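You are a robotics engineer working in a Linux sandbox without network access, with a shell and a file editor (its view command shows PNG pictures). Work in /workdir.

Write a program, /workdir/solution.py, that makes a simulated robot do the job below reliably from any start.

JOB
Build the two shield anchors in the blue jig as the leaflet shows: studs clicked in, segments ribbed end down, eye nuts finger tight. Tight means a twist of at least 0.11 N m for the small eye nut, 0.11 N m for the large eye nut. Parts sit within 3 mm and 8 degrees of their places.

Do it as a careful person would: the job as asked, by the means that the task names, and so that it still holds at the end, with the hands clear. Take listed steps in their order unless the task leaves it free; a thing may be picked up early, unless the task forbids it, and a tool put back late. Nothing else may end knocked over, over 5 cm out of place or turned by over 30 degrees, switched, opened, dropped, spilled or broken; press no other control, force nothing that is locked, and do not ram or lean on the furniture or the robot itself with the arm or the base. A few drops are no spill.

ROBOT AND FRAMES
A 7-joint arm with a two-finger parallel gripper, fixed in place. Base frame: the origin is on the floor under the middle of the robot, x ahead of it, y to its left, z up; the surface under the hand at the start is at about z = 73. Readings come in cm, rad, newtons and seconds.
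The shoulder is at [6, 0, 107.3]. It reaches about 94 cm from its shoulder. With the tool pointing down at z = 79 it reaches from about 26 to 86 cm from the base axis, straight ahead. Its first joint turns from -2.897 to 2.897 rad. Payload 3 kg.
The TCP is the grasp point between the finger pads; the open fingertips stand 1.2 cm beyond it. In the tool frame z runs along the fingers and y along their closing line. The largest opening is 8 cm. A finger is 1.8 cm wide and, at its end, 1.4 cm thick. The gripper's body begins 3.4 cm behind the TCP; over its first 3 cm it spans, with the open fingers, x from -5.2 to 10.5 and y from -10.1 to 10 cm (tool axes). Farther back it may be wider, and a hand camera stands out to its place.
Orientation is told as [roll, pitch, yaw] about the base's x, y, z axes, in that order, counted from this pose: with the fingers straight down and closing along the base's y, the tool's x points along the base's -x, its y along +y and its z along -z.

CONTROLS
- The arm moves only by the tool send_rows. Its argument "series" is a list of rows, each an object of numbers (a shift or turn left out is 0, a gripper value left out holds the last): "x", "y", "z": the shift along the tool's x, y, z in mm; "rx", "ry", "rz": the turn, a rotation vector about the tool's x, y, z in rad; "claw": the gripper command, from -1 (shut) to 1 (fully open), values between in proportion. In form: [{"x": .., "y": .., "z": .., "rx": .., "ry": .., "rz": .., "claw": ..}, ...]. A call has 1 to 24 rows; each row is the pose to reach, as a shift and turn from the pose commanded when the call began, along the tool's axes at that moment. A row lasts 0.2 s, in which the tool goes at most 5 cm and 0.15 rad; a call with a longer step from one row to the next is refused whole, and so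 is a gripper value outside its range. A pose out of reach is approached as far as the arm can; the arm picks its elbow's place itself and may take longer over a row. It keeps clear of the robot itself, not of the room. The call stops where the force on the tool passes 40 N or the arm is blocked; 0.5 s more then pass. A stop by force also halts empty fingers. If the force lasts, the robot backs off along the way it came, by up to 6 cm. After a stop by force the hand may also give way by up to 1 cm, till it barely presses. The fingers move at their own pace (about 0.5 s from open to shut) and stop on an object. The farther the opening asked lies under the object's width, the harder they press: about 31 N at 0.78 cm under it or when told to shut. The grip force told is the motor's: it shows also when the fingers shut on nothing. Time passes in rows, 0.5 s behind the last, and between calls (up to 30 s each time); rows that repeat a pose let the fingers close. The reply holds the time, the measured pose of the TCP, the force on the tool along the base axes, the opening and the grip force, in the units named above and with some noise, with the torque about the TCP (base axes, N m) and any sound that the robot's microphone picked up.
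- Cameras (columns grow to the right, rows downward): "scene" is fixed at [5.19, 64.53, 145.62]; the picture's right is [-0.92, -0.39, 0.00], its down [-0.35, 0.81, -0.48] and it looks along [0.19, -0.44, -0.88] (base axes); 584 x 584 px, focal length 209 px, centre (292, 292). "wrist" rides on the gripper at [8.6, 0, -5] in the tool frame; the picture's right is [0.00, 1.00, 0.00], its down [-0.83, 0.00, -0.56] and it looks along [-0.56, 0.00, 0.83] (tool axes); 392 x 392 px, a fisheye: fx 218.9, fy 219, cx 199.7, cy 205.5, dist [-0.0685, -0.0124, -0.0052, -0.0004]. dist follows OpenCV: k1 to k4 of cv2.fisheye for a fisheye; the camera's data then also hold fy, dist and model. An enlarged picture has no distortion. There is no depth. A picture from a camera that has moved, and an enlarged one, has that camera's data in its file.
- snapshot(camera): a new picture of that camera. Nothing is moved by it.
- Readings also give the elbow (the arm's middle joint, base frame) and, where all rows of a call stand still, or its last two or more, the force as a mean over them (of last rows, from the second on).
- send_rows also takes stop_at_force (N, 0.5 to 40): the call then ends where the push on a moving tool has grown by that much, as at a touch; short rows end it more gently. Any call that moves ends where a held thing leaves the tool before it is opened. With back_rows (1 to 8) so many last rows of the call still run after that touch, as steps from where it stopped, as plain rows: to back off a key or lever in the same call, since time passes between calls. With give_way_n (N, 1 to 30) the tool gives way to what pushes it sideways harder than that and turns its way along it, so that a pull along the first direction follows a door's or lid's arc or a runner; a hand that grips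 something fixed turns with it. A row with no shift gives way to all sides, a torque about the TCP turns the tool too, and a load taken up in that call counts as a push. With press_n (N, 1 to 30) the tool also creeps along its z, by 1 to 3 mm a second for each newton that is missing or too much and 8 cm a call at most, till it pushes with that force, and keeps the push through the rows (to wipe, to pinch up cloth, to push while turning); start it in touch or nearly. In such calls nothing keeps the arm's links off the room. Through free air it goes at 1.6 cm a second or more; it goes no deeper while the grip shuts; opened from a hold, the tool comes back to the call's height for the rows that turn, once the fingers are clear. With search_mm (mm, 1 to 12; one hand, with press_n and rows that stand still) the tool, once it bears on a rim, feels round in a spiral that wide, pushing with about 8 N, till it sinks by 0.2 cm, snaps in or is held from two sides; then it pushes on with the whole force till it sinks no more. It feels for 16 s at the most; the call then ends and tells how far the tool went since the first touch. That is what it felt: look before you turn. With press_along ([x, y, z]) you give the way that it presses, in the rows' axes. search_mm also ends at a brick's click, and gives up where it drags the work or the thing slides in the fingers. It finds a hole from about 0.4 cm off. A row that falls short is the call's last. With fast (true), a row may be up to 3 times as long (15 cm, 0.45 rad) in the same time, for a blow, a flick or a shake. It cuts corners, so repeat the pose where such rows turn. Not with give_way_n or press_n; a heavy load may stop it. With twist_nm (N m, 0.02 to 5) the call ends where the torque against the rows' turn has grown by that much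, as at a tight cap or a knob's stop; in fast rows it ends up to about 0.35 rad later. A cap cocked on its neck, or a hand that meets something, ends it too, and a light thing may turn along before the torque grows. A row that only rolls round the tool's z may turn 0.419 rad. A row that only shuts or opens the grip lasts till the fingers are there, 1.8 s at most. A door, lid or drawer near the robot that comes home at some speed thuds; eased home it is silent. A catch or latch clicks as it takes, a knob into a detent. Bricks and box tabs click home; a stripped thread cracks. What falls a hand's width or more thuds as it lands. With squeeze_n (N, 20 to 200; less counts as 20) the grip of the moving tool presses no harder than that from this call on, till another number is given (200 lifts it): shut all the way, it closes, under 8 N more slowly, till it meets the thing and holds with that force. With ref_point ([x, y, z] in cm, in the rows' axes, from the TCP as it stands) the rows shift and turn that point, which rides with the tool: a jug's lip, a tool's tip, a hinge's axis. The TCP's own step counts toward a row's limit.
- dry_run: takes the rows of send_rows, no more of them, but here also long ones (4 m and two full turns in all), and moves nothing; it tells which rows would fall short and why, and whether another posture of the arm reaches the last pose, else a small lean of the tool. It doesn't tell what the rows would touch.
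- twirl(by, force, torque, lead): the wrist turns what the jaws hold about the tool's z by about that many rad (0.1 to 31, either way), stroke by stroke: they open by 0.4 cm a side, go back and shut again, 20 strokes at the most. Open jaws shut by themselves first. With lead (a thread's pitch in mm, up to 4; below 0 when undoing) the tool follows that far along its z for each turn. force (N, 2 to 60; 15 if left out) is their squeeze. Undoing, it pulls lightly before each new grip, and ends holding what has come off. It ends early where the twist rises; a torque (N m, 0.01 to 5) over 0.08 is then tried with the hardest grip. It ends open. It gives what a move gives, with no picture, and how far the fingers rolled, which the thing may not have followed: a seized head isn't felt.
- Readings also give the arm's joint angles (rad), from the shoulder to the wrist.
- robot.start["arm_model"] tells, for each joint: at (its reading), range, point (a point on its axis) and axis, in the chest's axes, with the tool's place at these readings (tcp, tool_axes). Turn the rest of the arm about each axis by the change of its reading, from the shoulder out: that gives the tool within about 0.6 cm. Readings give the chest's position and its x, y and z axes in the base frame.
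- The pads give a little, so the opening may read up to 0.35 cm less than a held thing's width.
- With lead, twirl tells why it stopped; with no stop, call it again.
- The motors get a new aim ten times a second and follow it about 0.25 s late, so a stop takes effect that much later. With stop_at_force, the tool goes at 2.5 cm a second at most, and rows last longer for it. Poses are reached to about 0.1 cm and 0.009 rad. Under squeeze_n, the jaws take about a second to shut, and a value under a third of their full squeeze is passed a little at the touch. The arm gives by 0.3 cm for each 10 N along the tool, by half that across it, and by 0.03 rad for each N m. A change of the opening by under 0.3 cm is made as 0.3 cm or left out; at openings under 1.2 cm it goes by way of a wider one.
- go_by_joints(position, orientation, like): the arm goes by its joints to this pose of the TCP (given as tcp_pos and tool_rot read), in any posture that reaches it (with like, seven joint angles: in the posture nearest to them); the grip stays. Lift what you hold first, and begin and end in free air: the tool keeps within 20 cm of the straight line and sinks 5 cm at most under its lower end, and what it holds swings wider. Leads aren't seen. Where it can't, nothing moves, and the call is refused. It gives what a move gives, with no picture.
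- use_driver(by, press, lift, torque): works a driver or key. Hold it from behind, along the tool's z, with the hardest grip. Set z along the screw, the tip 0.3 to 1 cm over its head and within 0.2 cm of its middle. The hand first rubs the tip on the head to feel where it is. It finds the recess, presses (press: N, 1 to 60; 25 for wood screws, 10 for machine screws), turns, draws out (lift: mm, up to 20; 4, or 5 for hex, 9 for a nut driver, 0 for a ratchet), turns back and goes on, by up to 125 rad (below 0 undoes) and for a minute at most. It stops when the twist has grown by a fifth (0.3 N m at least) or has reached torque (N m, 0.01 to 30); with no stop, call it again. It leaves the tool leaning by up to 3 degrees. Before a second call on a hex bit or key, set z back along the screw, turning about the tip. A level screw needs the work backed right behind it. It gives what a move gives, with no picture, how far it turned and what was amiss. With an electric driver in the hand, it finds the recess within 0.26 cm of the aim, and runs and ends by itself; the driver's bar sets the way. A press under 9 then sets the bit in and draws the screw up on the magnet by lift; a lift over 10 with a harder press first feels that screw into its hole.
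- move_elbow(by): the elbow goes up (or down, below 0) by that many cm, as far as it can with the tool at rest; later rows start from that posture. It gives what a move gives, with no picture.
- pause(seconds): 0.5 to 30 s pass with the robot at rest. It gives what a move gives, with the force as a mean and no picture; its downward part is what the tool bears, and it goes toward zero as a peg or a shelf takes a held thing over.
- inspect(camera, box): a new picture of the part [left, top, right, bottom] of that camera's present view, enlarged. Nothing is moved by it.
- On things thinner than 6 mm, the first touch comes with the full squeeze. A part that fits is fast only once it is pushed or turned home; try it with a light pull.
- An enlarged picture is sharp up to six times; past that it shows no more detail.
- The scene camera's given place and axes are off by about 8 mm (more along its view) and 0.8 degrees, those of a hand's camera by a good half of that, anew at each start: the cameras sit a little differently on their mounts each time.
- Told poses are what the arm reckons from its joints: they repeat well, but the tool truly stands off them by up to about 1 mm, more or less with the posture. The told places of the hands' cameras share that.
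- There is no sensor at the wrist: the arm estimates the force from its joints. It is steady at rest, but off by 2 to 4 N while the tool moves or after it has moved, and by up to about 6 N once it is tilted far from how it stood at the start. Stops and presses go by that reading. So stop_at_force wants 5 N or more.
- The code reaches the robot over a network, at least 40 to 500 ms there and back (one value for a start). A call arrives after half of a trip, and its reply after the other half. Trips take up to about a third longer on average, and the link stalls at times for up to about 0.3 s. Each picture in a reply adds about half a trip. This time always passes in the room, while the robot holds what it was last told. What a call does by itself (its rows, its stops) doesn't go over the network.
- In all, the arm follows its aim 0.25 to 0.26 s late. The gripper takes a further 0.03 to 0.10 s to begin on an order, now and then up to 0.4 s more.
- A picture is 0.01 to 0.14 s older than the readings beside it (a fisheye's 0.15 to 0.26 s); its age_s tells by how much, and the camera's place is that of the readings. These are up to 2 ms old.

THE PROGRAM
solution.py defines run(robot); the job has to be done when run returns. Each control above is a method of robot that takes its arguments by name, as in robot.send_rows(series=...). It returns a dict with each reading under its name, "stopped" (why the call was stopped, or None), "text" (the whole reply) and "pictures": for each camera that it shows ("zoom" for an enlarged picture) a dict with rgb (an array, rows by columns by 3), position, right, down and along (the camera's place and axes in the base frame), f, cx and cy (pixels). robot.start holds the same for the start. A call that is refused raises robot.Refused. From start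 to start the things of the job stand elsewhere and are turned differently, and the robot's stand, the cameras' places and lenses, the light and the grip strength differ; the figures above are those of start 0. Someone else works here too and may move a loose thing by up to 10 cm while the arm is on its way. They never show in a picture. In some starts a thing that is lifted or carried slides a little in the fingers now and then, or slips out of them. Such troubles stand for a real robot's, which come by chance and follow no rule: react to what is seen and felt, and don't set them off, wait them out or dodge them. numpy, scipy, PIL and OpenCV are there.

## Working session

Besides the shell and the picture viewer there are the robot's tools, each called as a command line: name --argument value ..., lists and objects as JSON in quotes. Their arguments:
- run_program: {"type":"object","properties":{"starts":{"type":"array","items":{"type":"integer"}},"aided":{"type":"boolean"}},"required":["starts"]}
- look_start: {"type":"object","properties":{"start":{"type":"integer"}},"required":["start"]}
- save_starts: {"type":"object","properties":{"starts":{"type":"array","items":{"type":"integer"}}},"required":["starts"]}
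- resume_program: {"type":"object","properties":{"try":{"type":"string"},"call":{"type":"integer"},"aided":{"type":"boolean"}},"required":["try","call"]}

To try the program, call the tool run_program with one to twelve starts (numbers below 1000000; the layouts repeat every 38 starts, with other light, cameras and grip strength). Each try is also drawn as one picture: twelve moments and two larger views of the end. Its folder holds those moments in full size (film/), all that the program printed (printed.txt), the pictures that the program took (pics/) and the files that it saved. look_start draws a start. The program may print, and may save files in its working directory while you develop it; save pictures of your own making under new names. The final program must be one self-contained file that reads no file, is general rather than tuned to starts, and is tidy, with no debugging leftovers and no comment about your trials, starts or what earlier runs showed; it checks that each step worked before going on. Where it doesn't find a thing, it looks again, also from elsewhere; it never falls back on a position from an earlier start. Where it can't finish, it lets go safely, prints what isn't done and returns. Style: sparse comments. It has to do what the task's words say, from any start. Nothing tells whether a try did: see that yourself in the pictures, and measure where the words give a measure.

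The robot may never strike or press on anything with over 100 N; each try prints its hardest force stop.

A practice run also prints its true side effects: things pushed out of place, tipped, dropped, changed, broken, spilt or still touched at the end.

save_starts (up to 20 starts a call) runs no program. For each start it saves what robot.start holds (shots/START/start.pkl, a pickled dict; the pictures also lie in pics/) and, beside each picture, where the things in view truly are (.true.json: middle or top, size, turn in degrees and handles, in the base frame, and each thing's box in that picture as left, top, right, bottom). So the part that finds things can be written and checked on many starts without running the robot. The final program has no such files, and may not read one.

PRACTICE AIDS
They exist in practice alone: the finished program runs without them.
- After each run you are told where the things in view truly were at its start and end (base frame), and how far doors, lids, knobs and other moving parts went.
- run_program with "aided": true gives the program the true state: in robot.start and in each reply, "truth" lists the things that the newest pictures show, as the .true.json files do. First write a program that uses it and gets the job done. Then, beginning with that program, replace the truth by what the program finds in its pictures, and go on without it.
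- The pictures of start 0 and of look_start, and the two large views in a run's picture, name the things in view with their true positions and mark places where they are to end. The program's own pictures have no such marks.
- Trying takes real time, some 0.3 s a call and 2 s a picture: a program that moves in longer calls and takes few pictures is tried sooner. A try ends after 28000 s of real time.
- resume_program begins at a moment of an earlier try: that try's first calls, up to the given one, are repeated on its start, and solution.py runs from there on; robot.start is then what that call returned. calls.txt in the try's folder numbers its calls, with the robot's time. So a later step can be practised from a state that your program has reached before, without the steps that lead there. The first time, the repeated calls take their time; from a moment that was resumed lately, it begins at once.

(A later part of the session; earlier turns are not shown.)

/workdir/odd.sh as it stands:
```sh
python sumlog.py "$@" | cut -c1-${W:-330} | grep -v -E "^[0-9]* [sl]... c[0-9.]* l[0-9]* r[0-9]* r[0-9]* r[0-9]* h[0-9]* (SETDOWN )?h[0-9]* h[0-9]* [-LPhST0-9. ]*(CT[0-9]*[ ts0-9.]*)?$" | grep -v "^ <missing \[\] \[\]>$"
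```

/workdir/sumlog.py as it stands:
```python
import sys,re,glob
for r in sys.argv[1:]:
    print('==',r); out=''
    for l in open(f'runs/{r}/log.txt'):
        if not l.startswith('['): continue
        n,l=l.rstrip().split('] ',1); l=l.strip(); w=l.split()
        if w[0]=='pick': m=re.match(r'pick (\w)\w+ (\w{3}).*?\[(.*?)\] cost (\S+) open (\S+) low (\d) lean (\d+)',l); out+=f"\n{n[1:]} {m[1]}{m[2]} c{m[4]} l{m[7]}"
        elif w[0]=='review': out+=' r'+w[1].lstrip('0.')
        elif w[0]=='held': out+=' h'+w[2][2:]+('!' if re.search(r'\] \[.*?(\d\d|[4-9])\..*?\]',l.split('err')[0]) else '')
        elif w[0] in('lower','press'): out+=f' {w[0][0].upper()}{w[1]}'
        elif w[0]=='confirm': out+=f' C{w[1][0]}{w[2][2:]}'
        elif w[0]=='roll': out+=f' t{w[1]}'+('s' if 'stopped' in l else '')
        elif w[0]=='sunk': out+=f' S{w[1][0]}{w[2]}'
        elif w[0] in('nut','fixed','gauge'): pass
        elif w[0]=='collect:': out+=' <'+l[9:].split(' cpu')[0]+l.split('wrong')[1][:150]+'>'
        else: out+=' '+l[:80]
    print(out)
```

run_program --starts '[6,9,11,12,14,15,17,19,20,25,28,33]' --aided true

```text
start 6: the program ran to its end; ended at 1756 s after 1277 calls; force stops 0; side effects: sh seg large0 was dropped, not set down; sh stud small was dropped, not set down; sh stud large was dropped, not set down; picture: runs/043_start6/film.png
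truly, at the start (base frame, cm): small shield segment middle [26.9, 69.4, 77.6], turned -45.0 degrees; small shield segment middle [30.5, 65.8, 77.6], turned -45.0 degrees; small shield segment middle [34.0, 62.3, 77.6], turned -45.0 degrees; small spring band middle [41.4, 40.9, 73.5], turned 28.0 degrees; small shield ferrule middle [31.8, 36.0, 73.6], turned 126.0 degrees; small shield washer middle [32.2, 52.7, 74.8], turned -45.0 degrees; large shield segment middle [38.7, 35.5, 77.3], turned -115.0 degrees; large shield segment middle [78.3, 27.2, 78.2], turned -53.0 degrees; large shield segment middle [81.3, 23.2, 78.2], turned -53.0 degrees; large spring band middle [50.8, 51.7, 73.5], turned -145.0 degrees; large shield ferrule middle [35.1, 28.0, 73.6], turned 97.0 degrees; large shield washer middle [78.0, 14.0, 74.8], turned -53.0 degrees; small cone stud middle [38.2, 58.0, 79.3], turned -45.0 degrees; small eye nut middle [46.3, 68.6, 74.2], turned -28.0 degrees; large cone stud middle [84.8, 18.3, 80.1], turned -53.0 degrees; large eye nut middle [57.1, 9.7, 74.5], turned 173.0 degrees
truly, at the end (base frame, cm): small shield segment middle [45.5, 44.3, 79.7], turned -165.0 degrees; small spring band middle [45.3, 45.3, 80.2], turned 90.0 degrees; small shield washer middle [45.3, 45.3, 83.7], turned -60.0 degrees; large shield segment middle [54.8, 34.9, 80.3], turned -166.0 degrees; large shield segment middle [53.3, 36.4, 80.3], turned 75.0 degrees; large spring band middle [54.5, 36.0, 80.2], turned -178.0 degrees; large shield ferrule middle [54.5, 36.1, 84.2], turned 66.0 degrees; large shield washer middle [54.5, 36.0, 84.9], turned -2.0 degrees; small eye nut middle [45.3, 45.3, 86.9], turned -100.0 degrees; large cone stud middle [54.4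, 36.1, 80.6], turned 56.0 degrees; large eye nut middle [54.4, 36.1, 88.8], turned 39.0 degrees; shield anchor leaflet middle [77.3, 56.1, 86.3], turned -47.0 degrees; small shield parts board middle [27.2, 57.6, 74.3], turned -45.0 degrees
the small stud slipped out
the large stud slipped out
the large segment slipped out
the large segment slipped out
the small band slipped out
the large band has moved
the small ferrule slipped out
the large washer slipped out
Both anchors are built and tight.
real 1312 cpu 90 MB 282

start 9: the program ran to its end; ended at 1783 s after 1268 calls; force stops 1, the hardest at 40 N; side effects: none; picture: runs/043_start9/film.png
truly, at the start (base frame, cm): small shield segment middle [27.6, 74.4, 77.6], turned -40.0 degrees; small shield segment middle [31.4, 71.2, 77.6], turned -40.0 degrees; small shield segment middle [35.2, 67.9, 77.6], turned -40.0 degrees; small spring band middle [34.9, 43.1, 73.5], turned 124.0 degrees; small shield ferrule middle [22.2, 39.5, 73.6], turned 87.0 degrees; small shield washer middle [34.2, 58.2, 74.8], turned -40.0 degrees; large shield segment middle [65.1, 35.7, 77.3], turned -112.0 degrees; large shield segment middle [66.4, 26.0, 78.2], turned 148.0 degrees; large shield segment middle [81.8, 16.8, 77.3], turned 136.0 degrees; large spring band middle [59.8, 43.4, 73.5], turned 93.0 degrees; large shield ferrule middle [36.4, 27.5, 73.6], turned -142.0 degrees; large shield washer middle [65.4, 9.6, 74.8], turned -56.0 degrees; small cone stud middle [39.7, 64.0, 79.3], turned -40.0 degrees; small eye nut middle [30.8, 51.4, 75.1], turned 113.0 degrees; large cone stud middle [72.3, 13.6, 80.1], turned -56.0 degrees; large eye nut middle [80.0, 33.3, 74.5], turned -136.0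 degrees
truly, at the end (base frame, cm): small shield segment middle [40.7, 49.0, 79.7], turned 75.0 degrees; small spring band middle [41.7, 48.8, 80.2], turned 136.0 degrees; small shield washer middle [41.7, 48.8, 83.7], turned -90.0 degrees; large shield segment middle [51.2, 38.4, 80.3], turned -165.0 degrees; large shield segment middle [49.7, 39.9, 80.3], turned 75.0 degrees; large spring band middle [50.9, 39.6, 80.2], turned -151.0 degrees; large shield ferrule middle [50.9, 39.6, 84.2], turned -132.0 degrees; large shield washer middle [50.9, 39.7, 84.9], turned 13.0 degrees; small cone stud middle [41.7, 48.8, 79.8], turned -31.0 degrees; small eye nut middle [41.7, 48.8, 86.9], turned -159.0 degrees; large cone stud middle [50.9, 39.6, 80.6], turned -26.0 degrees; large eye nut middle [50.9, 39.6, 88.8], turned 56.0 degrees; shield anchor leaflet middle [63.7, 62.7, 86.3], turned -43.0 degrees; small shield parts board middle [28.9, 62.7, 74.3], turned -40.0 degrees
the small stud slipped out
the small stud had to be shoved
the small stud had to be shoved
the large stud slipped out
the small band slipped out
the large band slipped out
the small ferrule has moved
the large ferrule slipped out
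the small washer slipped out
the large washer slipped out
Both anchors are built and tight.
real 1401 cpu 115 MB 309

start 11: the program ran to its end; ended at 2790 s after 2132 calls; force stops 0; side effects: none; picture: runs/043_start11/film.png
truly, at the start (base frame, cm): small shield segment middle [23.4, 69.9, 77.6], turned -49.0 degrees; small shield segment middle [26.6, 66.2, 77.6], turned -49.0 degrees; small shield segment middle [29.9, 62.4, 77.6], turned -49.0 degrees; small spring band middle [11.9, 46.3, 73.5], turned -51.0 degrees; small shield ferrule middle [14.1, 71.6, 73.6], turned -114.0 degrees; small shield washer middle [27.4, 52.9, 74.8], turned -49.0 degrees; large shield segment middle [42.2, 44.4, 77.3], turned 108.0 degrees; large shield segment middle [38.4, 24.2, 77.3], turned -65.0 degrees; large shield segment middle [71.6, 21.6, 78.2], turned -48.0 degrees; large spring band middle [31.3, 32.1, 73.5], turned 127.0 degrees; large shield ferrule middle [37.5, 15.9, 73.6], turned -72.0 degrees; large shield washer middle [69.2, 12.1, 74.8], turned -48.0 degrees; small cone stud middle [33.8, 57.8, 79.3], turned -49.0 degrees; small eye nut middle [27.6, 26.1, 74.2], turned 124.0 degrees; large cone stud middle [75.5, 17.0, 80.1], turned -48.0 degrees; large eye nut middle [58.2, 17.8, 75.4], turned -143.0 degrees
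truly, at the end (base frame, cm): small shield segment middle [34.9, 40.7, 79.7], turned -165.0 degrees; small shield segment middle [33.7, 42.0, 79.7], turned 75.0 degrees; small spring band middle [34.7, 41.7, 80.2], turned -74.0 degrees; small shield ferrule middle [14.1, 71.6, 73.6], turned -114.0 degrees; small shield washer middle [27.4, 52.9, 74.8], turned -49.0 degrees; large shield segment middle [44.3, 35.7, 78.6], turned 165.0 degrees; large shield segment middle [42.7, 32.9, 80.3], turned 76.0 degrees; large spring band middle [43.8, 32.6, 82.9], turned -2.0 degrees; large shield ferrule middle [37.5, 15.9, 73.6], turned -72.0 degrees; large shield washer middle [69.2, 12.1, 74.8], turned -48.0 degrees; small cone stud middle [34.6, 41.7, 79.8], turned -137.0 degrees; small eye nut middle [27.6, 26.1, 74.2], turned 124.0 degrees; large cone stud middle [43.8, 32.5, 80.6], turned -93.0 degrees; large eye nut middle [58.2, 17.8, 75.4], turned -143.0 degrees; shield anchor leaflet middle [66.1, 53.9, 86.3], turned -52.0 degrees; small shield parts board middle [22.8, 58.2, 74.3], turned -49.0 degrees
the small stud slipped out
the large stud slipped out
the large segment slipped out
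the small band has moved
the small band slipped out
the large band slipped out
the large band isn't in its place
the large band isn't in its place
the large band isn't in its place
the large band isn't in its place
the large band isn't in its place
the large band isn't in its place
the large band isn't in its place
the large band isn't in its place
the large band isn't in its place
the large band isn't in its place
the large band isn't in its place
the large band isn't in its place
the large band isn't in its place
the large band isn't in its place
Stopped: the large band couldn't be fitted.
Not done: large band not fitted; small washer not fitted; small eye nut not fitted; large washer not fitted; large eye nut not fitted; large ferrule not fitted; small ferrule not fitted; small eye nut not tight; large eye nut not tight
real 2377 cpu 454 MB 287

start 12: the program ran to its end; ended at 1779 s after 1230 calls; force stops 0; side effects: sh stud large was dropped, not set down; sh stud small was dropped, not set down; sh seg large2 was dropped, not set down; sh seg large0 was dropped, not set down; picture: runs/043_start12/film.png
truly, at the start (base frame, cm): small shield segment middle [13.0, 78.3, 77.6], turned -41.0 degrees; small shield segment middle [16.7, 75.0, 77.6], turned -41.0 degrees; small shield segment middle [20.5, 71.7, 77.6], turned -41.0 degrees; small spring band middle [7.1, 64.3, 74.4], turned 110.0 degrees; small shield ferrule middle [4.5, 71.8, 74.5], turned -154.0 degrees; small shield washer middle [19.2, 62.0, 74.8], turned -41.0 degrees; large shield segment middle [50.3, 52.8, 77.3], turned 166.0 degrees; large shield segment middle [49.6, 59.5, 77.3], turned -108.0 degrees; large shield segment middle [66.9, 42.6, 78.2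], turned -33.0 degrees; large spring band middle [44.2, 28.6, 73.5], turned -153.0 degrees; large shield ferrule middle [27.0, 43.6, 73.6], turned -30.0 degrees; large shield washer middle [67.1, 32.8, 74.8], turned -33.0 degrees; small cone stud middle [24.9, 67.6, 79.3], turned -41.0 degrees; small eye nut middle [36.4, 72.2, 74.2], turned -3.0 degrees; large cone stud middle [71.8, 39.3, 80.1], turned -33.0 degrees; large eye nut middle [77.6, 21.3, 74.5], turned -21.0 degrees
truly, at the end (base frame, cm): small spring band middle [34.7, 55.9, 80.2], turned -119.0 degrees; small shield washer middle [34.7, 55.9, 83.7], turned -61.0 degrees; large shield segment middle [42.6, 47.0, 80.3], turned 77.0 degrees; large shield segment middle [44.2, 45.5, 80.3], turned -166.0 degrees; large spring band middle [43.8, 46.7, 80.2], turned 173.0 degrees; large shield ferrule middle [43.8, 46.7, 84.2], turned 28.0 degrees; large shield washer middle [43.9, 46.7, 84.9], turned -16.0 degrees; small cone stud middle [34.6, 55.9, 79.8], turned 84.0 degrees; small eye nut middle [34.6, 55.9, 86.9], turned -157.0 degrees; large cone stud middle [43.8, 46.7, 80.6], turned -15.0 degrees; large eye nut middle [43.8, 46.7, 88.8], turned 55.0 degrees; small shield parts board middle [14.0, 66.6, 74.3], turned -42.0 degrees; shield anchor leaflet middle [62.0, 71.9, 86.3], turned -42.0 degrees
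the small stud slipped out
the small eye nut has moved
the large stud slipped out
the large segment slipped out
the large segment slipped out
the small band slipped out
the small ferrule slipped out
the large ferrule slipped out
Both anchors are built and tight.
real 1369 cpu 103 MB 300

start 14: the program ran to its end; ended at 2221 s after 1522 calls; force stops 2, the hardest at 46 N; side effects: none; picture: runs/043_start14/film.png
truly, at the start (base frame, cm): small shield segment middle [20.1, 50.9, 77.6], turned -35.0 degrees; small shield segment middle [24.2, 48.1, 77.6], turned -35.0 degrees; small shield segment middle [28.4, 45.3, 77.6], turned -35.0 degrees; small spring band middle [38.5, 29.3, 73.5], turned 38.0 degrees; small shield ferrule middle [31.9, 67.5, 73.6], turned -89.0 degrees; small shield washer middle [28.3, 35.5, 74.8], turned -35.0 degrees; large shield segment middle [35.0, 25.8, 77.3], turned 104.0 degrees; large shield segment middle [46.3, 14.4, 77.3], turned -148.0 degrees; large shield segment middle [67.8, 6.5, 78.2], turned 13.0 degrees; large spring band middle [46.5, 41.4, 73.5], turned 35.0 degrees; large shield ferrule middle [59.2, 5.3, 74.5], turned 132.0 degrees; large shield washer middle [68.2, 0.0, 74.8], turned -52.0 degrees; small cone stud middle [33.3, 41.8, 79.3], turned -35.0 degrees; small eye nut middle [40.3, 50.2, 74.2], turned 140.0 degrees; large cone stud middle [74.8, 4.6, 80.1], turned -52.0 degrees; large eye nut middle [64.4, -6.8, 75.4], turned 135.0 degrees
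truly, at the end (base frame, cm): small shield segment middle [30.6, 54.4, 73.5], turned 90.0 degrees; small shield segment middle [40.5, 35.0, 79.7], turned 75.0 degrees; small shield segment middle [24.2, 31.7, 74.4], turned -97.0 degrees; small spring band middle [63.7, 28.5, 73.5], turned 53.0 degrees; small shield ferrule middle [31.9, 67.5, 73.6], turned -89.0 degrees; small shield washer middle [42.0, 33.7, 79.5], turned 15.0 degrees; large shield segment middle [35.4, 59.4, 77.3], turned -150.0 degrees; large shield segment middle [46.3, 14.4, 77.3], turned -148.0 degrees; large shield segment middle [67.8, 6.5, 78.2], turned 13.0 degrees; large spring band middle [46.5, 41.4, 73.5], turned 35.0 degrees; large shield ferrule middle [59.2, 5.3, 74.5], turned 132.0 degrees; large shield washer middle [68.2, 0.0, 74.8], turned -52.0 degrees; small cone stud middle [41.7, 34.6, 79.8], turned 108.0 degrees; small eye nut middle [40.3, 50.2, 74.2], turned 140.0 degrees; large cone stud middle [50.9, 25.5, 80.6], turned -29.0 degrees; large eye nut middle [64.4, -6.8, 75.4], turned 135.0 degrees
the small stud slipped out
the small segment slipped out
the small segment didn't go on
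the small segment isn't in its place
the small segment isn't in its place
the small segment slipped out
the small segment isn't in its place
the small segment isn't in its place
the small segment slipped out
Stopped: the small segment couldn't be fitted.
Not done: small segment not fitted; large washer not fitted; small washer not fitted; large eye nut not fitted; small eye nut not fitted; large segment not fitted; large segment not fitted; small ferrule not fitted; large band not fitted; large ferrule not fitted; large segment not fitted; small band not fitted; small segment not fitted; small eye nut not tight; large eye nut not tight
real 1878 cpu 265 MB 311

start 15: the program ran to its end; ended at 1240 s after 787 calls; force stops 0; side effects: none; picture: runs/043_start15/film.png
truly, at the start (base frame, cm): small shield segment middle [19.5, 68.1, 77.6], turned -40.0 degrees; small shield segment middle [23.3, 64.9, 77.6], turned -40.0 degrees; small shield segment middle [27.1, 61.7, 77.6], turned -40.0 degrees; small spring band middle [24.9, 76.8, 73.5], turned 173.0 degrees; small shield ferrule middle [23.1, 47.5, 74.5], turned 151.0 degrees; small shield washer middle [26.1, 51.9, 74.8], turned -40.0 degrees; large shield segment middle [38.4, 34.0, 77.3], turned -148.0 degrees; large shield segment middle [76.8, 43.9, 77.3], turned 149.0 degrees; large shield segment middle [79.6, 39.1, 77.3], turned 140.0 degrees; large spring band middle [41.8, 28.7, 73.5], turned 33.0 degrees; large shield ferrule middle [52.3, 24.6, 74.5], turned 96.0 degrees; large shield washer middle [66.1, 16.4, 74.8], turned -48.0 degrees; small cone stud middle [31.7, 57.7, 79.3], turned -40.0 degrees; small eye nut middle [55.8, 53.8, 74.2], turned 99.0 degrees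; large cone stud middle [72.4, 21.3, 80.1], turned -48.0 degrees; large eye nut middle [82.7, 12.6, 74.5], turned -38.0 degrees
truly, at the end (base frame, cm): small shield segment middle [40.7, 49.1, 79.7], turned 75.0 degrees; small spring band middle [41.7, 48.9, 80.2], turned 152.0 degrees; small shield ferrule middle [41.7, 48.8, 83.0], turned 167.0 degrees; small shield washer middle [26.1, 51.9, 74.8], turned -40.0 degrees; large shield segment middle [51.2, 38.4, 80.3], turned -165.0 degrees; large shield segment middle [49.7, 39.9, 80.3], turned 74.0 degrees; large shield segment middle [51.8, 40.5, 80.3], turned -44.0 degrees; large spring band middle [50.9, 39.6, 80.2], turned 28.0 degrees; large shield ferrule middle [19.0, 57.3, 74.5], turned -121.0 degrees; large shield washer middle [66.1, 16.3, 74.8], turned -48.0 degrees; small cone stud middle [41.7, 48.8, 79.8], turned -66.0 degrees; small eye nut middle [55.8, 53.8, 74.2], turned 99.0 degrees; large cone stud middle [50.9, 39.6, 80.6], turned -14.0 degrees; large eye nut middle [82.7, 12.6, 74.5], turned -38.0 degrees; small shield parts board middle [20.7, 56.4, 74.3], turned -40.0 degrees; shield anchor leaflet middle [64.0, 70.1, 86.3], turned -52.0 degrees
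the small stud slipped out
the large segment slipped out
the large band slipped out
the large ferrule slipped out
Stopped: the arm found no way: it found no way there; nothing moved.
Not done: large washer not fitted; large eye nut not fitted; small washer not fitted; small eye nut not fitted; large ferrule not fitted; small eye nut not tight; large eye nut not tight
real 823 cpu 63 MB 293

start 17: the program ran to its end; ended at 1964 s after 1346 calls; force stops 0; side effects: none; picture: runs/043_start17/film.png
truly, at the start (base frame, cm): small shield segment middle [25.5, 70.9, 77.6], turned -44.0 degrees; small shield segment middle [29.1, 67.4, 77.6], turned -44.0 degrees; small shield segment middle [32.7, 63.9, 77.6], turned -44.0 degrees; small spring band middle [24.1, 39.9, 73.5], turned -43.0 degrees; small shield ferrule middle [54.2, 51.8, 73.6], turned 12.0 degrees; small shield washer middle [31.1, 54.3, 74.8], turned -44.0 degrees; large shield segment middle [38.6, 28.0, 77.3], turned -108.0 degrees; large shield segment middle [56.2, 41.3, 77.3], turned -159.0 degrees; large shield segment middle [82.0, 28.9, 77.3], turned 54.0 degrees; large spring band middle [50.0, 45.9, 73.5], turned -15.0 degrees; large shield ferrule middle [39.2, 19.2, 73.6], turned -113.0 degrees; large shield washer middle [65.9, 7.4, 74.8], turned -37.0 degrees; small cone stud middle [37.0, 59.7, 79.3], turned -44.0 degrees; small eye nut middle [32.8, 35.3, 74.2], turned -172.0 degrees; large cone stud middle [71.1, 13.4, 80.1], turned -37.0 degrees; large eye nut middle [71.2, 28.9, 74.5], turned -146.0 degrees
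truly, at the end (base frame, cm): small shield segment middle [42.0, 40.7, 79.7], turned -166.0 degrees; small spring band middle [41.8, 41.7, 80.2], turned 39.0 degrees; small shield washer middle [41.8, 41.8, 83.7], turned 56.0 degrees; large shield segment middle [51.2, 31.4, 80.3], turned -165.0 degrees; large shield segment middle [49.7, 32.9, 80.3], turned 75.0 degrees; large spring band middle [51.0, 32.5, 80.2], turned -138.0 degrees; large shield ferrule middle [50.9, 32.5, 84.2], turned -45.0 degrees; large shield washer middle [51.0, 32.6, 84.9], turned -16.0 degrees; small cone stud middle [41.7, 41.7, 79.8], turned -59.0 degrees; small eye nut middle [41.7, 41.7, 86.9], turned 176.0 degrees; large cone stud middle [50.9, 32.5, 80.6], turned 93.0 degrees; large eye nut middle [50.9, 32.5, 88.8], turned 58.0 degrees; large shield parts board middle [60.3, 11.6, 74.3], turned -37.0 degrees; shield anchor leaflet middle [66.0, 61.1, 86.3], turned -42.0 degrees
the large stud slipped out
the small segment slipped out
the small band slipped out
the large band slipped out
the small ferrule slipped out
the large ferrule slipped out
the small washer slipped out
the large eye nut has moved
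Both anchors are built and tight.
real 1480 cpu 104 MB 311

start 19: the program ran to its end; ended at 3825 s after 2639 calls; force stops 0; side effects: sh eye large was dropped, not set down; sh seg large2 was dropped, not set down; sh stud small was dropped, not set down; picture: runs/043_start19/film.png
truly, at the start (base frame, cm): small shield segment middle [18.1, 68.5, 77.6], turned -41.0 degrees; small shield segment middle [21.9, 65.2, 77.6], turned -41.0 degrees; small shield segment middle [25.7, 61.9, 77.6], turned -41.0 degrees; small spring band middle [5.4, 58.2, 74.4], turned 34.0 degrees; small shield ferrule middle [25.4, 38.9, 73.6], turned -110.0 degrees; small shield washer middle [24.5, 52.2, 74.8], turned -41.0 degrees; large shield segment middle [38.8, 29.7, 77.3], turned -150.0 degrees; large shield segment middle [74.0, 26.6, 78.2], turned -70.0 degrees; large shield segment middle [75.6, 21.9, 78.2], turned -70.0 degrees; large spring band middle [45.6, 46.7, 73.5], turned 93.0 degrees; large shield ferrule middle [59.3, 43.6, 73.6], turned 2.0 degrees; large shield washer middle [69.9, 14.0, 74.8], turned -70.0 degrees; small cone stud middle [30.2, 57.9, 79.3], turned -41.0 degrees; small eye nut middle [35.7, 34.4, 74.2], turned 14.0 degrees; large cone stud middle [77.6, 16.2, 80.1], turned -70.0 degrees; large eye nut middle [54.9, 5.2, 74.5], turned 109.0 degrees
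truly, at the end (base frame, cm): small shield segment middle [38.5, 44.3, 79.7], turned -166.0 degrees; small spring band middle [38.2, 45.3, 80.2], turned 5.0 degrees; small shield washer middle [38.2, 45.2, 83.7], turned -140.0 degrees; large shield segment middle [47.7, 34.9, 80.3], turned -165.0 degrees; large shield segment middle [46.2, 36.4, 80.3], turned 75.0 degrees; large spring band middle [47.4, 36.0, 80.2], turned -132.0 degrees; large shield ferrule middle [47.4, 36.1, 84.2], turned 33.0 degrees; large shield washer middle [47.4, 36.1, 84.9], turned -60.0 degrees; small cone stud middle [38.2, 45.3, 79.8], turned -120.0 degrees; small eye nut middle [38.2, 45.3, 86.9], turned -175.0 degrees; large cone stud middle [47.4, 36.1, 80.6], turned -45.0 degrees; large eye nut middle [47.4, 36.1, 88.8], turned 54.0 degrees; small shield parts board middle [19.2, 56.8, 74.3], turned -41.0 degrees
the small stud slipped out
the small stud has turned in the fingers
the small segment slipped out
the small segment can't be gripped where it lies
the small segment slipped out
the small segment had to be shoved
the small segment has moved
the small segment has moved
the large segment slipped out
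the large segment can't be gripped where it lies
the large segment slipped out
the large band slipped out
the small ferrule has moved
the small ferrule slipped out
the small ferrule slipped out
the large ferrule slipped out
the small washer slipped out
the small washer slipped out
the large washer slipped out
the large washer slipped out
the large eye nut slipped out
Both anchors are built and tight.
real 3466 cpu 864 MB 375

start 20: the program ran to its end; ended at 2556 s after 1747 calls; force stops 0; side effects: sh eye large on the floor; picture: runs/043_start20/film.png
truly, at the start (base frame, cm): small shield segment middle [23.2, 79.8, 77.6], turned -50.0 degrees; small shield segment middle [26.5, 76.0, 77.6], turned -50.0 degrees; small shield segment middle [29.7, 72.2, 77.6], turned -50.0 degrees; small spring band middle [32.6, 41.3, 73.5], turned 121.0 degrees; small shield ferrule middle [45.7, 70.2, 73.6], turned -85.0 degrees; small shield washer middle [27.1, 62.7, 74.8], turned -50.0 degrees; large shield segment middle [59.6, 54.2, 77.3], turned 123.0 degrees; large shield segment middle [64.4, 32.0, 78.2], turned -17.0 degrees; large shield segment middle [67.2, 29.4, 78.2], turned -146.0 degrees; large spring band middle [77.2, 17.3, 73.5], turned -9.0 degrees; large shield ferrule middle [64.0, 14.1, 74.3], turned 117.0 degrees; large shield washer middle [68.2, 23.7, 74.8], turned -45.0 degrees; small cone stud middle [33.5, 67.5, 79.3], turned -50.0 degrees; small eye nut middle [38.6, 81.1, 74.2], turned -146.0 degrees; large cone stud middle [74.2, 29.0, 80.1], turned -45.0 degrees; large eye nut middle [46.9, 22.3, 74.5], turned -10.0 degrees
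truly, at the end (base frame, cm): small shield segment middle [42.0, 54.9, 79.7], turned -165.0 degrees; small spring band middle [41.7, 55.9, 80.2], turned 166.0 degrees; large shield segment middle [49.7, 47.0, 80.3], turned 75.0 degrees; large shield segment middle [51.8, 47.5, 80.3], turned -45.0 degrees; large shield segment middle [51.3, 45.5, 80.3], turned -166.0 degrees; large spring band middle [51.0, 46.7, 80.2], turned 28.0 degrees; large shield washer middle [50.9, 46.7, 85.0], turned 5.0 degrees; small cone stud middle [41.7, 55.9, 79.8], turned 64.0 degrees; small eye nut middle [41.7, 55.9, 86.9], turned -157.0 degrees; large cone stud middle [50.9, 46.7, 80.6], turned -31.0 degrees; large eye nut middle [-27.1, 21.8, 1.5], turned 58.0 degrees; small shield parts board middle [22.5, 68.1, 74.3], turned -50.0 degrees
the small stud slipped out
the large segment slipped out
the large segment slipped out
the large segment has moved
the small band slipped out
the large band slipped out
the small ferrule slipped out
the small ferrule slipped out
the small ferrule slipped out
the large ferrule slipped out
the large washer slipped out
the large eye nut slipped out
Stopped: a large eye nut wasn't found.
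Not done: large eye nut not fitted; large eye nut not tight
real 2009 cpu 302 MB 306

start 25: the program ran to its end; ended at 2441 s after 1735 calls; force stops 0; side effects: sh seg small0 was dropped, not set down; sh seg large1 was dropped, not set down; sh seg large2 was dropped, not set down; sh stud large was dropped, not set down; picture: runs/043_start25/film.png
truly, at the start (base frame, cm): small shield segment middle [42.5, 62.4, 77.6], turned -46.0 degrees; small shield segment middle [46.0, 58.8, 77.6], turned -46.0 degrees; small shield segment middle [49.5, 55.2, 77.6], turned -46.0 degrees; small spring band middle [62.0, 65.9, 73.5], turned 31.0 degrees; small shield ferrule middle [28.5, 39.7, 73.6], turned 4.0 degrees; small shield washer middle [47.5, 45.6, 74.8], turned -46.0 degrees; large shield segment middle [70.2, 34.0, 77.3], turned 124.0 degrees; large shield segment middle [82.7, 22.0, 78.2], turned -30.0 degrees; large shield segment middle [87.7, 0.2, 77.3], turned 34.0 degrees; large spring band middle [66.3, 7.4, 73.5], turned 32.0 degrees; large shield ferrule middle [76.4, 13.1, 74.5], turned -136.0 degrees; large shield washer middle [87.1, 10.4, 74.8], turned -47.0 degrees; small cone stud middle [53.6, 50.8, 79.3], turned -46.0 degrees; small eye nut middle [45.6, 34.7, 74.3], turned -30.0 degrees; large cone stud middle [93.3, 15.5, 80.1], turned -47.0 degrees; large eye nut middle [80.0, 5.3, 75.4], turned -176.0 degrees
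truly, at the end (base frame, cm): small shield segment middle [60.1, 38.9, 79.7], turned -45.0 degrees; small shield segment middle [59.6, 37.2, 79.7], turned -165.0 degrees; small shield segment middle [58.4, 38.5, 79.7], turned 75.0 degrees; small spring band middle [59.3, 38.2, 80.2], turned -29.0 degrees; small shield ferrule middle [59.4, 38.2, 83.0], turned -148.0 degrees; small shield washer middle [59.4, 38.2, 83.7], turned -16.0 degrees; large shield segment middle [68.9, 27.8, 80.3], turned -165.0 degrees; large shield segment middle [67.4, 29.3, 80.3], turned 75.0 degrees; large shield segment middle [69.5, 29.8, 80.3], turned -45.0 degrees; large spring band middle [68.5, 29.0, 80.2], turned 61.0 degrees; large shield ferrule middle [68.6, 29.0, 84.2], turned -100.0 degrees; large shield washer middle [68.6, 29.0, 84.9], turned 104.0 degrees; small cone stud middle [59.4, 38.2, 79.8], turned -59.0 degrees; small eye nut middle [59.4, 38.2, 86.9], turned -168.0 degrees; large eye nut middle [68.6, 29.0, 88.8], turned 12.0 degrees; large shield parts board middle [82.4, 15.5, 74.3], turned -47.0 degrees
the large stud slipped out
the small segment slipped out
the large segment slipped out
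the large segment has moved
the large segment has moved
the large segment had to be shoved
the large segment had to be shoved
the large segment had to be shoved
the large segment had to be shoved
the large segment slipped out
the small ferrule slipped out
the large ferrule slipped out
the small washer has moved
Both anchors are built and tight.
real 2243 cpu 371 MB 380

start 28: the program ran to its end; ended at 4924 s after 3183 calls; force stops 0; side effects: sh band large on the floor; picture: runs/043_start28/film.png
truly, at the start (base frame, cm): small shield segment middle [26.9, 68.2, 77.6], turned -54.0 degrees; small shield segment middle [29.8, 64.2, 77.6], turned -54.0 degrees; small shield segment middle [32.8, 60.1, 77.6], turned -54.0 degrees; small spring band middle [17.1, 53.5, 74.4], turned 33.0 degrees; small shield ferrule middle [37.4, 39.9, 73.6], turned -84.0 degrees; small shield washer middle [29.5, 50.9, 74.8], turned -54.0 degrees; large shield segment middle [57.1, 47.4, 77.3], turned 113.0 degrees; large shield segment middle [65.9, 21.9, 78.2], turned -53.0 degrees; large shield segment middle [92.0, 18.4, 77.3], turned -75.0 degrees; large spring band middle [48.1, 19.5, 74.1], turned -161.0 degrees; large shield ferrule middle [58.9, 18.7, 74.5], turned -44.0 degrees; large shield washer middle [65.8, 8.7, 74.8], turned -53.0 degrees; small cone stud middle [36.3, 55.3, 79.3], turned -54.0 degrees; small eye nut middle [46.1, 63.2, 74.2], turned 167.0 degrees; large cone stud middle [72.4, 13.1, 80.1], turned -53.0 degrees; large eye nut middle [72.6, 36.8, 74.5], turned -178.0 degrees
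truly, at the end (base frame, cm): small shield segment middle [45.5, 44.3, 79.7], turned -167.0 degrees; small shield segment middle [44.3, 45.5, 79.7], turned 75.0 degrees; small spring band middle [45.2, 45.2, 80.2], turned -90.0 degrees; small shield ferrule middle [37.6, 39.8, 73.6], turned -83.0 degrees; small shield washer middle [29.5, 50.9, 74.8], turned -54.0 degrees; large shield segment middle [54.8, 34.7, 80.3], turned -165.0 degrees; large shield segment middle [55.4, 37.1, 80.3], turned -45.0 degrees; large shield segment middle [53.1, 36.4, 80.3], turned 75.0 degrees; large shield ferrule middle [58.9, 18.7, 74.5], turned -44.0 degrees; large shield washer middle [65.8, 8.7, 74.8], turned -53.0 degrees; small cone stud middle [45.3, 45.3, 79.8], turned 124.0 degrees; small eye nut middle [23.8, 58.1, 75.1], turned -120.0 degrees; large cone stud middle [54.4, 36.1, 80.6], turned 132.0 degrees; large eye nut middle [72.6, 36.8, 74.5], turned -178.0 degrees; shield anchor leaflet middle [69.8, 62.9, 86.3], turned -46.0 degrees; large shield parts board middle [61.5, 14.2, 74.3], turned -53.0 degrees
the small stud slipped out
the large stud slipped out
the small segment slipped out
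the small segment slipped out
the small band slipped out
the large band has moved
the large band has moved
the large band has moved
the large band has moved
the large band has moved
the large band has moved
Stopped: a large band wasn't found.
Not done: large band not fitted; small washer not fitted; large eye nut not fitted; large washer not fitted; small eye nut not fitted; small ferrule not fitted; large ferrule not fitted; small eye nut not tight; large eye nut not tight
real 3626 cpu 802 MB 335

start 33: the program ran to its end; ended at 2269 s after 1262 calls; force stops 0; side effects: none; picture: runs/043_start33/film.png
truly, at the start (base frame, cm): small shield segment middle [31.1, 64.6, 77.6], turned -45.0 degrees; small shield segment middle [34.6, 61.0, 77.6], turned -45.0 degrees; small shield segment middle [38.1, 57.5, 77.6], turned -45.0 degrees; small shield ferrule middle [18.3, 43.3, 73.6], turned -79.0 degrees; large shield segment middle [68.1, 35.7, 77.3], turned 2.0 degrees; large shield segment middle [66.2, 12.8, 78.2], turned -3.0 degrees; large shield segment middle [71.4, -5.9, 77.3], turned -110.0 degrees; large spring band middle [53.6, 2.8, 73.5], turned -49.0 degrees; large shield ferrule middle [51.5, 12.3, 74.1], turned -174.0 degrees; large shield washer middle [73.3, 9.7, 74.8], turned -37.0 degrees; small cone stud middle [42.3, 53.1, 79.3], turned -45.0 degrees; small eye nut middle [42.0, 45.2, 74.6], turned 120.0 degrees; large cone stud middle [78.6, 15.7, 80.1], turned -37.0 degrees; large eye nut middle [87.9, 7.0, 74.5], turned -54.0 degrees; large shield parts board middle [67.8, 13.9, 74.3], turned -37.0 degrees
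truly, at the end (base frame, cm): small shield segment middle [31.1, 64.6, 77.6], turned -46.0 degrees; small shield segment middle [34.6, 61.0, 77.6], turned -46.0 degrees; small shield segment middle [38.1, 57.5, 77.6], turned -46.0 degrees; small spring band middle [24.7, 61.7, 74.4], turned -24.0 degrees; small shield ferrule middle [18.3, 43.3, 73.6], turned -79.0 degrees; small shield washer middle [36.2, 47.9, 74.8], turned -46.0 degrees; large shield segment middle [68.1, 35.7, 77.3], turned 2.0 degrees; large shield segment middle [66.2, 12.8, 78.2], turned -3.0 degrees; large shield segment middle [71.4, -5.9, 77.3], turned -110.0 degrees; large spring band middle [53.6, 2.8, 73.5], turned -49.0 degrees; large shield ferrule middle [51.5, 12.3, 74.1], turned -174.0 degrees; large shield washer middle [73.3, 9.7, 74.8], turned -37.0 degrees; small cone stud middle [45.3, 38.2, 79.8], turned -60.0 degrees; small eye nut middle [40.4, 27.6, 74.2], turned 60.0 degrees; large cone stud middle [55.9, 29.6, 80.7], turned 151.0 degrees; large eye nut middle [87.9, 7.0, 74.5], turned -54.0 degrees
truly, parts that move: desk fan vanes turns from 0 (shut) to 180 (open) degrees: 0 at the start, 0 to 0 on the way, 0 at the end; desk fan speed dial turns from 0 (shut) to 120 (open) degrees: 0 at the start, 0 to 0 on the way, 0 at the end
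the large stud slipped out
the large stud isn't in its place
the large stud wasn't gripped
Stopped: a large stud wasn't found.
Not done: large stud not fitted; small segment not fitted; large washer not fitted; small washer not fitted; small segment not fitted; small eye nut not fitted; small segment not fitted; large eye nut not fitted; large band not fitted; large segment not fitted; large ferrule not fitted; large segment not fitted; large segment not fitted; small band not fitted; small ferrule not fitted; small eye nut not tight; large eye nut not tight
real 1889 cpu 446 MB 343
```

```bash
cd /workdir; W=420 bash odd.sh 043_start33 043_start15 043_start14 | sed 's/missing \[\] \[\] //g; s/RECOVER the/R:/g'; ls runs/043_start14/pics | wc -l
```

```text
== 043_start33
 <missing [] [('small washer', 0.88), ('small band', 0.8)]>
259 lstu c0.0 l0 r60 r61 r64 h68 FORCED DROP [12.  3. 28.] R: large stud slipped out <[('large stud', 0.73, [62.9, 20.6, 75.3], 94)]>
353 lstu c2.0 l2 r68 r62 r63 h62 h65 h55 L0.13 P0.01 CF17 R: large stud isn't in its place <missing ['large stud'] [] []> lodged large stud 0.38 [6.67 0.3  2.32] err[-0.62 -0.02  0.72] tilt 7/16 <missing ['large stud'] []> <missing [] []>
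754 lstu c3.0 l28 r67 r54 r46 R: large stud wasn't gripped <missing ['large stud'] [] []> lodged large stud 0.39 [6.69 0.27 2.28] err[-0.62 -0.03  0.67] tilt 7/16 <missing ['large stud'] []> <missing ['large stud'] []> <missing ['large stud'] []> EXC Traceback (most recent call last):
== 043_start15
157 sstu c0.0 l0 r65 r67 r72 h79 FORCED DROP [-17.  -1.  26.] R: small stud slipped out <[('small stud', 0.76, [41.0, 56.3, 74.1], 93)]>
238 sstu c3.1 l18 r76 r75 r71 h72! h71 h69 L0.50 P0.36 CT71
431 lseg c0.5 l15 r50 r44 r75 h76 FORCED DROP [11. 11. 27.] R: large segment slipped out <[('large segment', 0.85, [79.6, 39.1, 77.3], 0), ('large segment', 0.81, [62.5, 38.4, 73.8], 93)]>
619 sban c0.1 l0 r74 r72 r68 h69 h67 h68 L1.94 L1.65 P-1.28 h66! ST-2.50 L-0.66 CT72
649 lban c0.0 l0 r76 r74 r67 h67 FORCED DROP [  8. -10.  18.] R: large band slipped out <[('large band', 0.87, [44.4, 31.6, 73.5], 0)]>
732 lfer c0.0 l0 r43 r49 r68 h63 FORCED DROP [13. -5. 18.] R: large ferrule slipped out <[('large ferrule', 0.84, [45.2, 32.0, 73.6], 180)]>
780 lfer c2.4 l30 EXC tion.pose.z,-EZ)/DEG)); r=old(self,plan)
== 043_start14
228 sstu c0.0 l0 r66 r57 r73 h63 FORCED DROP [-8.  0. 28.] R: small stud slipped out <[('small stud', 0.69, [31.7, 33.1, 74.8], 91)]>
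418 sseg c0.9 l0 r52 r54 r70 h64 FORCED DROP [-11.  -0.  24.] R: small segment slipped out <[('small segment', 0.92, [20.2, 51.0, 77.6], 0), ('small segment', 0.9, [24.3, 48.1, 77.6], 0), ('small segment', 0.75, [35.5, 39.5, 75.8], 73)]>
500 sseg c2.5 l2 r53 r53 r67 h64 h70 h63 L1.87 P1.89 h64! h67 h00 L3.34 P2.11 h00 h00 L3.19 P2.74 h00 h00 L3.14 P2.65 h41! h00 h00 L3.00 P2.30 h00 h00 L3.04 P2.48 R: small segment didn't go on SETDOWN h00 h00 L-0.30 <[('small segment', 0.92, [20.2, 51.0, 77.6], 0), ('small segment', 0.9, [24.3, 48.1, 77.6], 0), ('small segment', 0.76, [84.3, -5.3, 73.6], 90)]>
631 sseg c0.9 l0 r42 r44 r69 h67 h71 h70 L1.92 P1.32 CF30 R: small segment isn't in its place <missing ['small segment'] [] [('small segment', 0.9, [24.3, 48.1, 77.6], 0), ('small segment', 0.76, [84.3, -5.3, 73.6], 90)]> lodged small segment 0.43 [-6.43 -1.55  4.99] err[-0.24  1.74 -0.2 ] tilt 9/11 lodged small segment 0.41 [-5.71  0.2   8.53] err[-0.5   1.85  3.56] tilt 5/11 lodged small segment 0.60 [-5.4
755 sseg c0.3 l18 r52 r42 r64 h70 h71 h68 L1.94 P1.36 CF38 R: small segment isn't in its place <[('small segment', 0.9, [24.3, 48.1, 77.6], 0), ('small segment', 0.76, [84.3, -5.3, 73.6], 90), ('small segment', 0.84, [32.3, 24.0, 73.6], 91)]>
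928 sseg c0.0 l0 r45 r44 r75 h66 FORCED DROP [-20.  -6.  24.] R: small segment slipped out <[('small segment', 0.0, [75.7, 19.1, 73.6], 88), ('small segment', 0.75, [23.0, 38.1, 74.5], 90)]>
1075 sseg c0.3 l8 r38 r40 r73 h70 h70 h64 L1.98 P1.23 CF34 R: small segment isn't in its place <[('small segment', 0.0, [83.5, 9.9, 73.6], 90), ('small segment', 0.8, [44.8, 24.0, 74.4], 108)]>
1255 sseg c0.2 l8 r40 r46 r67 h67 h71 h67 L1.91 P1.80 h68! h63 L1.94 P1.36 CF42 R: small segment isn't in its place <[('small segment', 0.0, [42.5, 63.6, 73.6], 88), ('small segment', 0.81, [37.9, 19.7, 73.6], 91)]>
1479 sseg c1.9 l2 r56 r51 r63 h60 SETDOWN R: small segment slipped out <missing ['small segment'] [] [('small segment', 0.0, [30.5, 54.5, 73.6], 88)]> EXC Traceback (most recent call last):
1116
```

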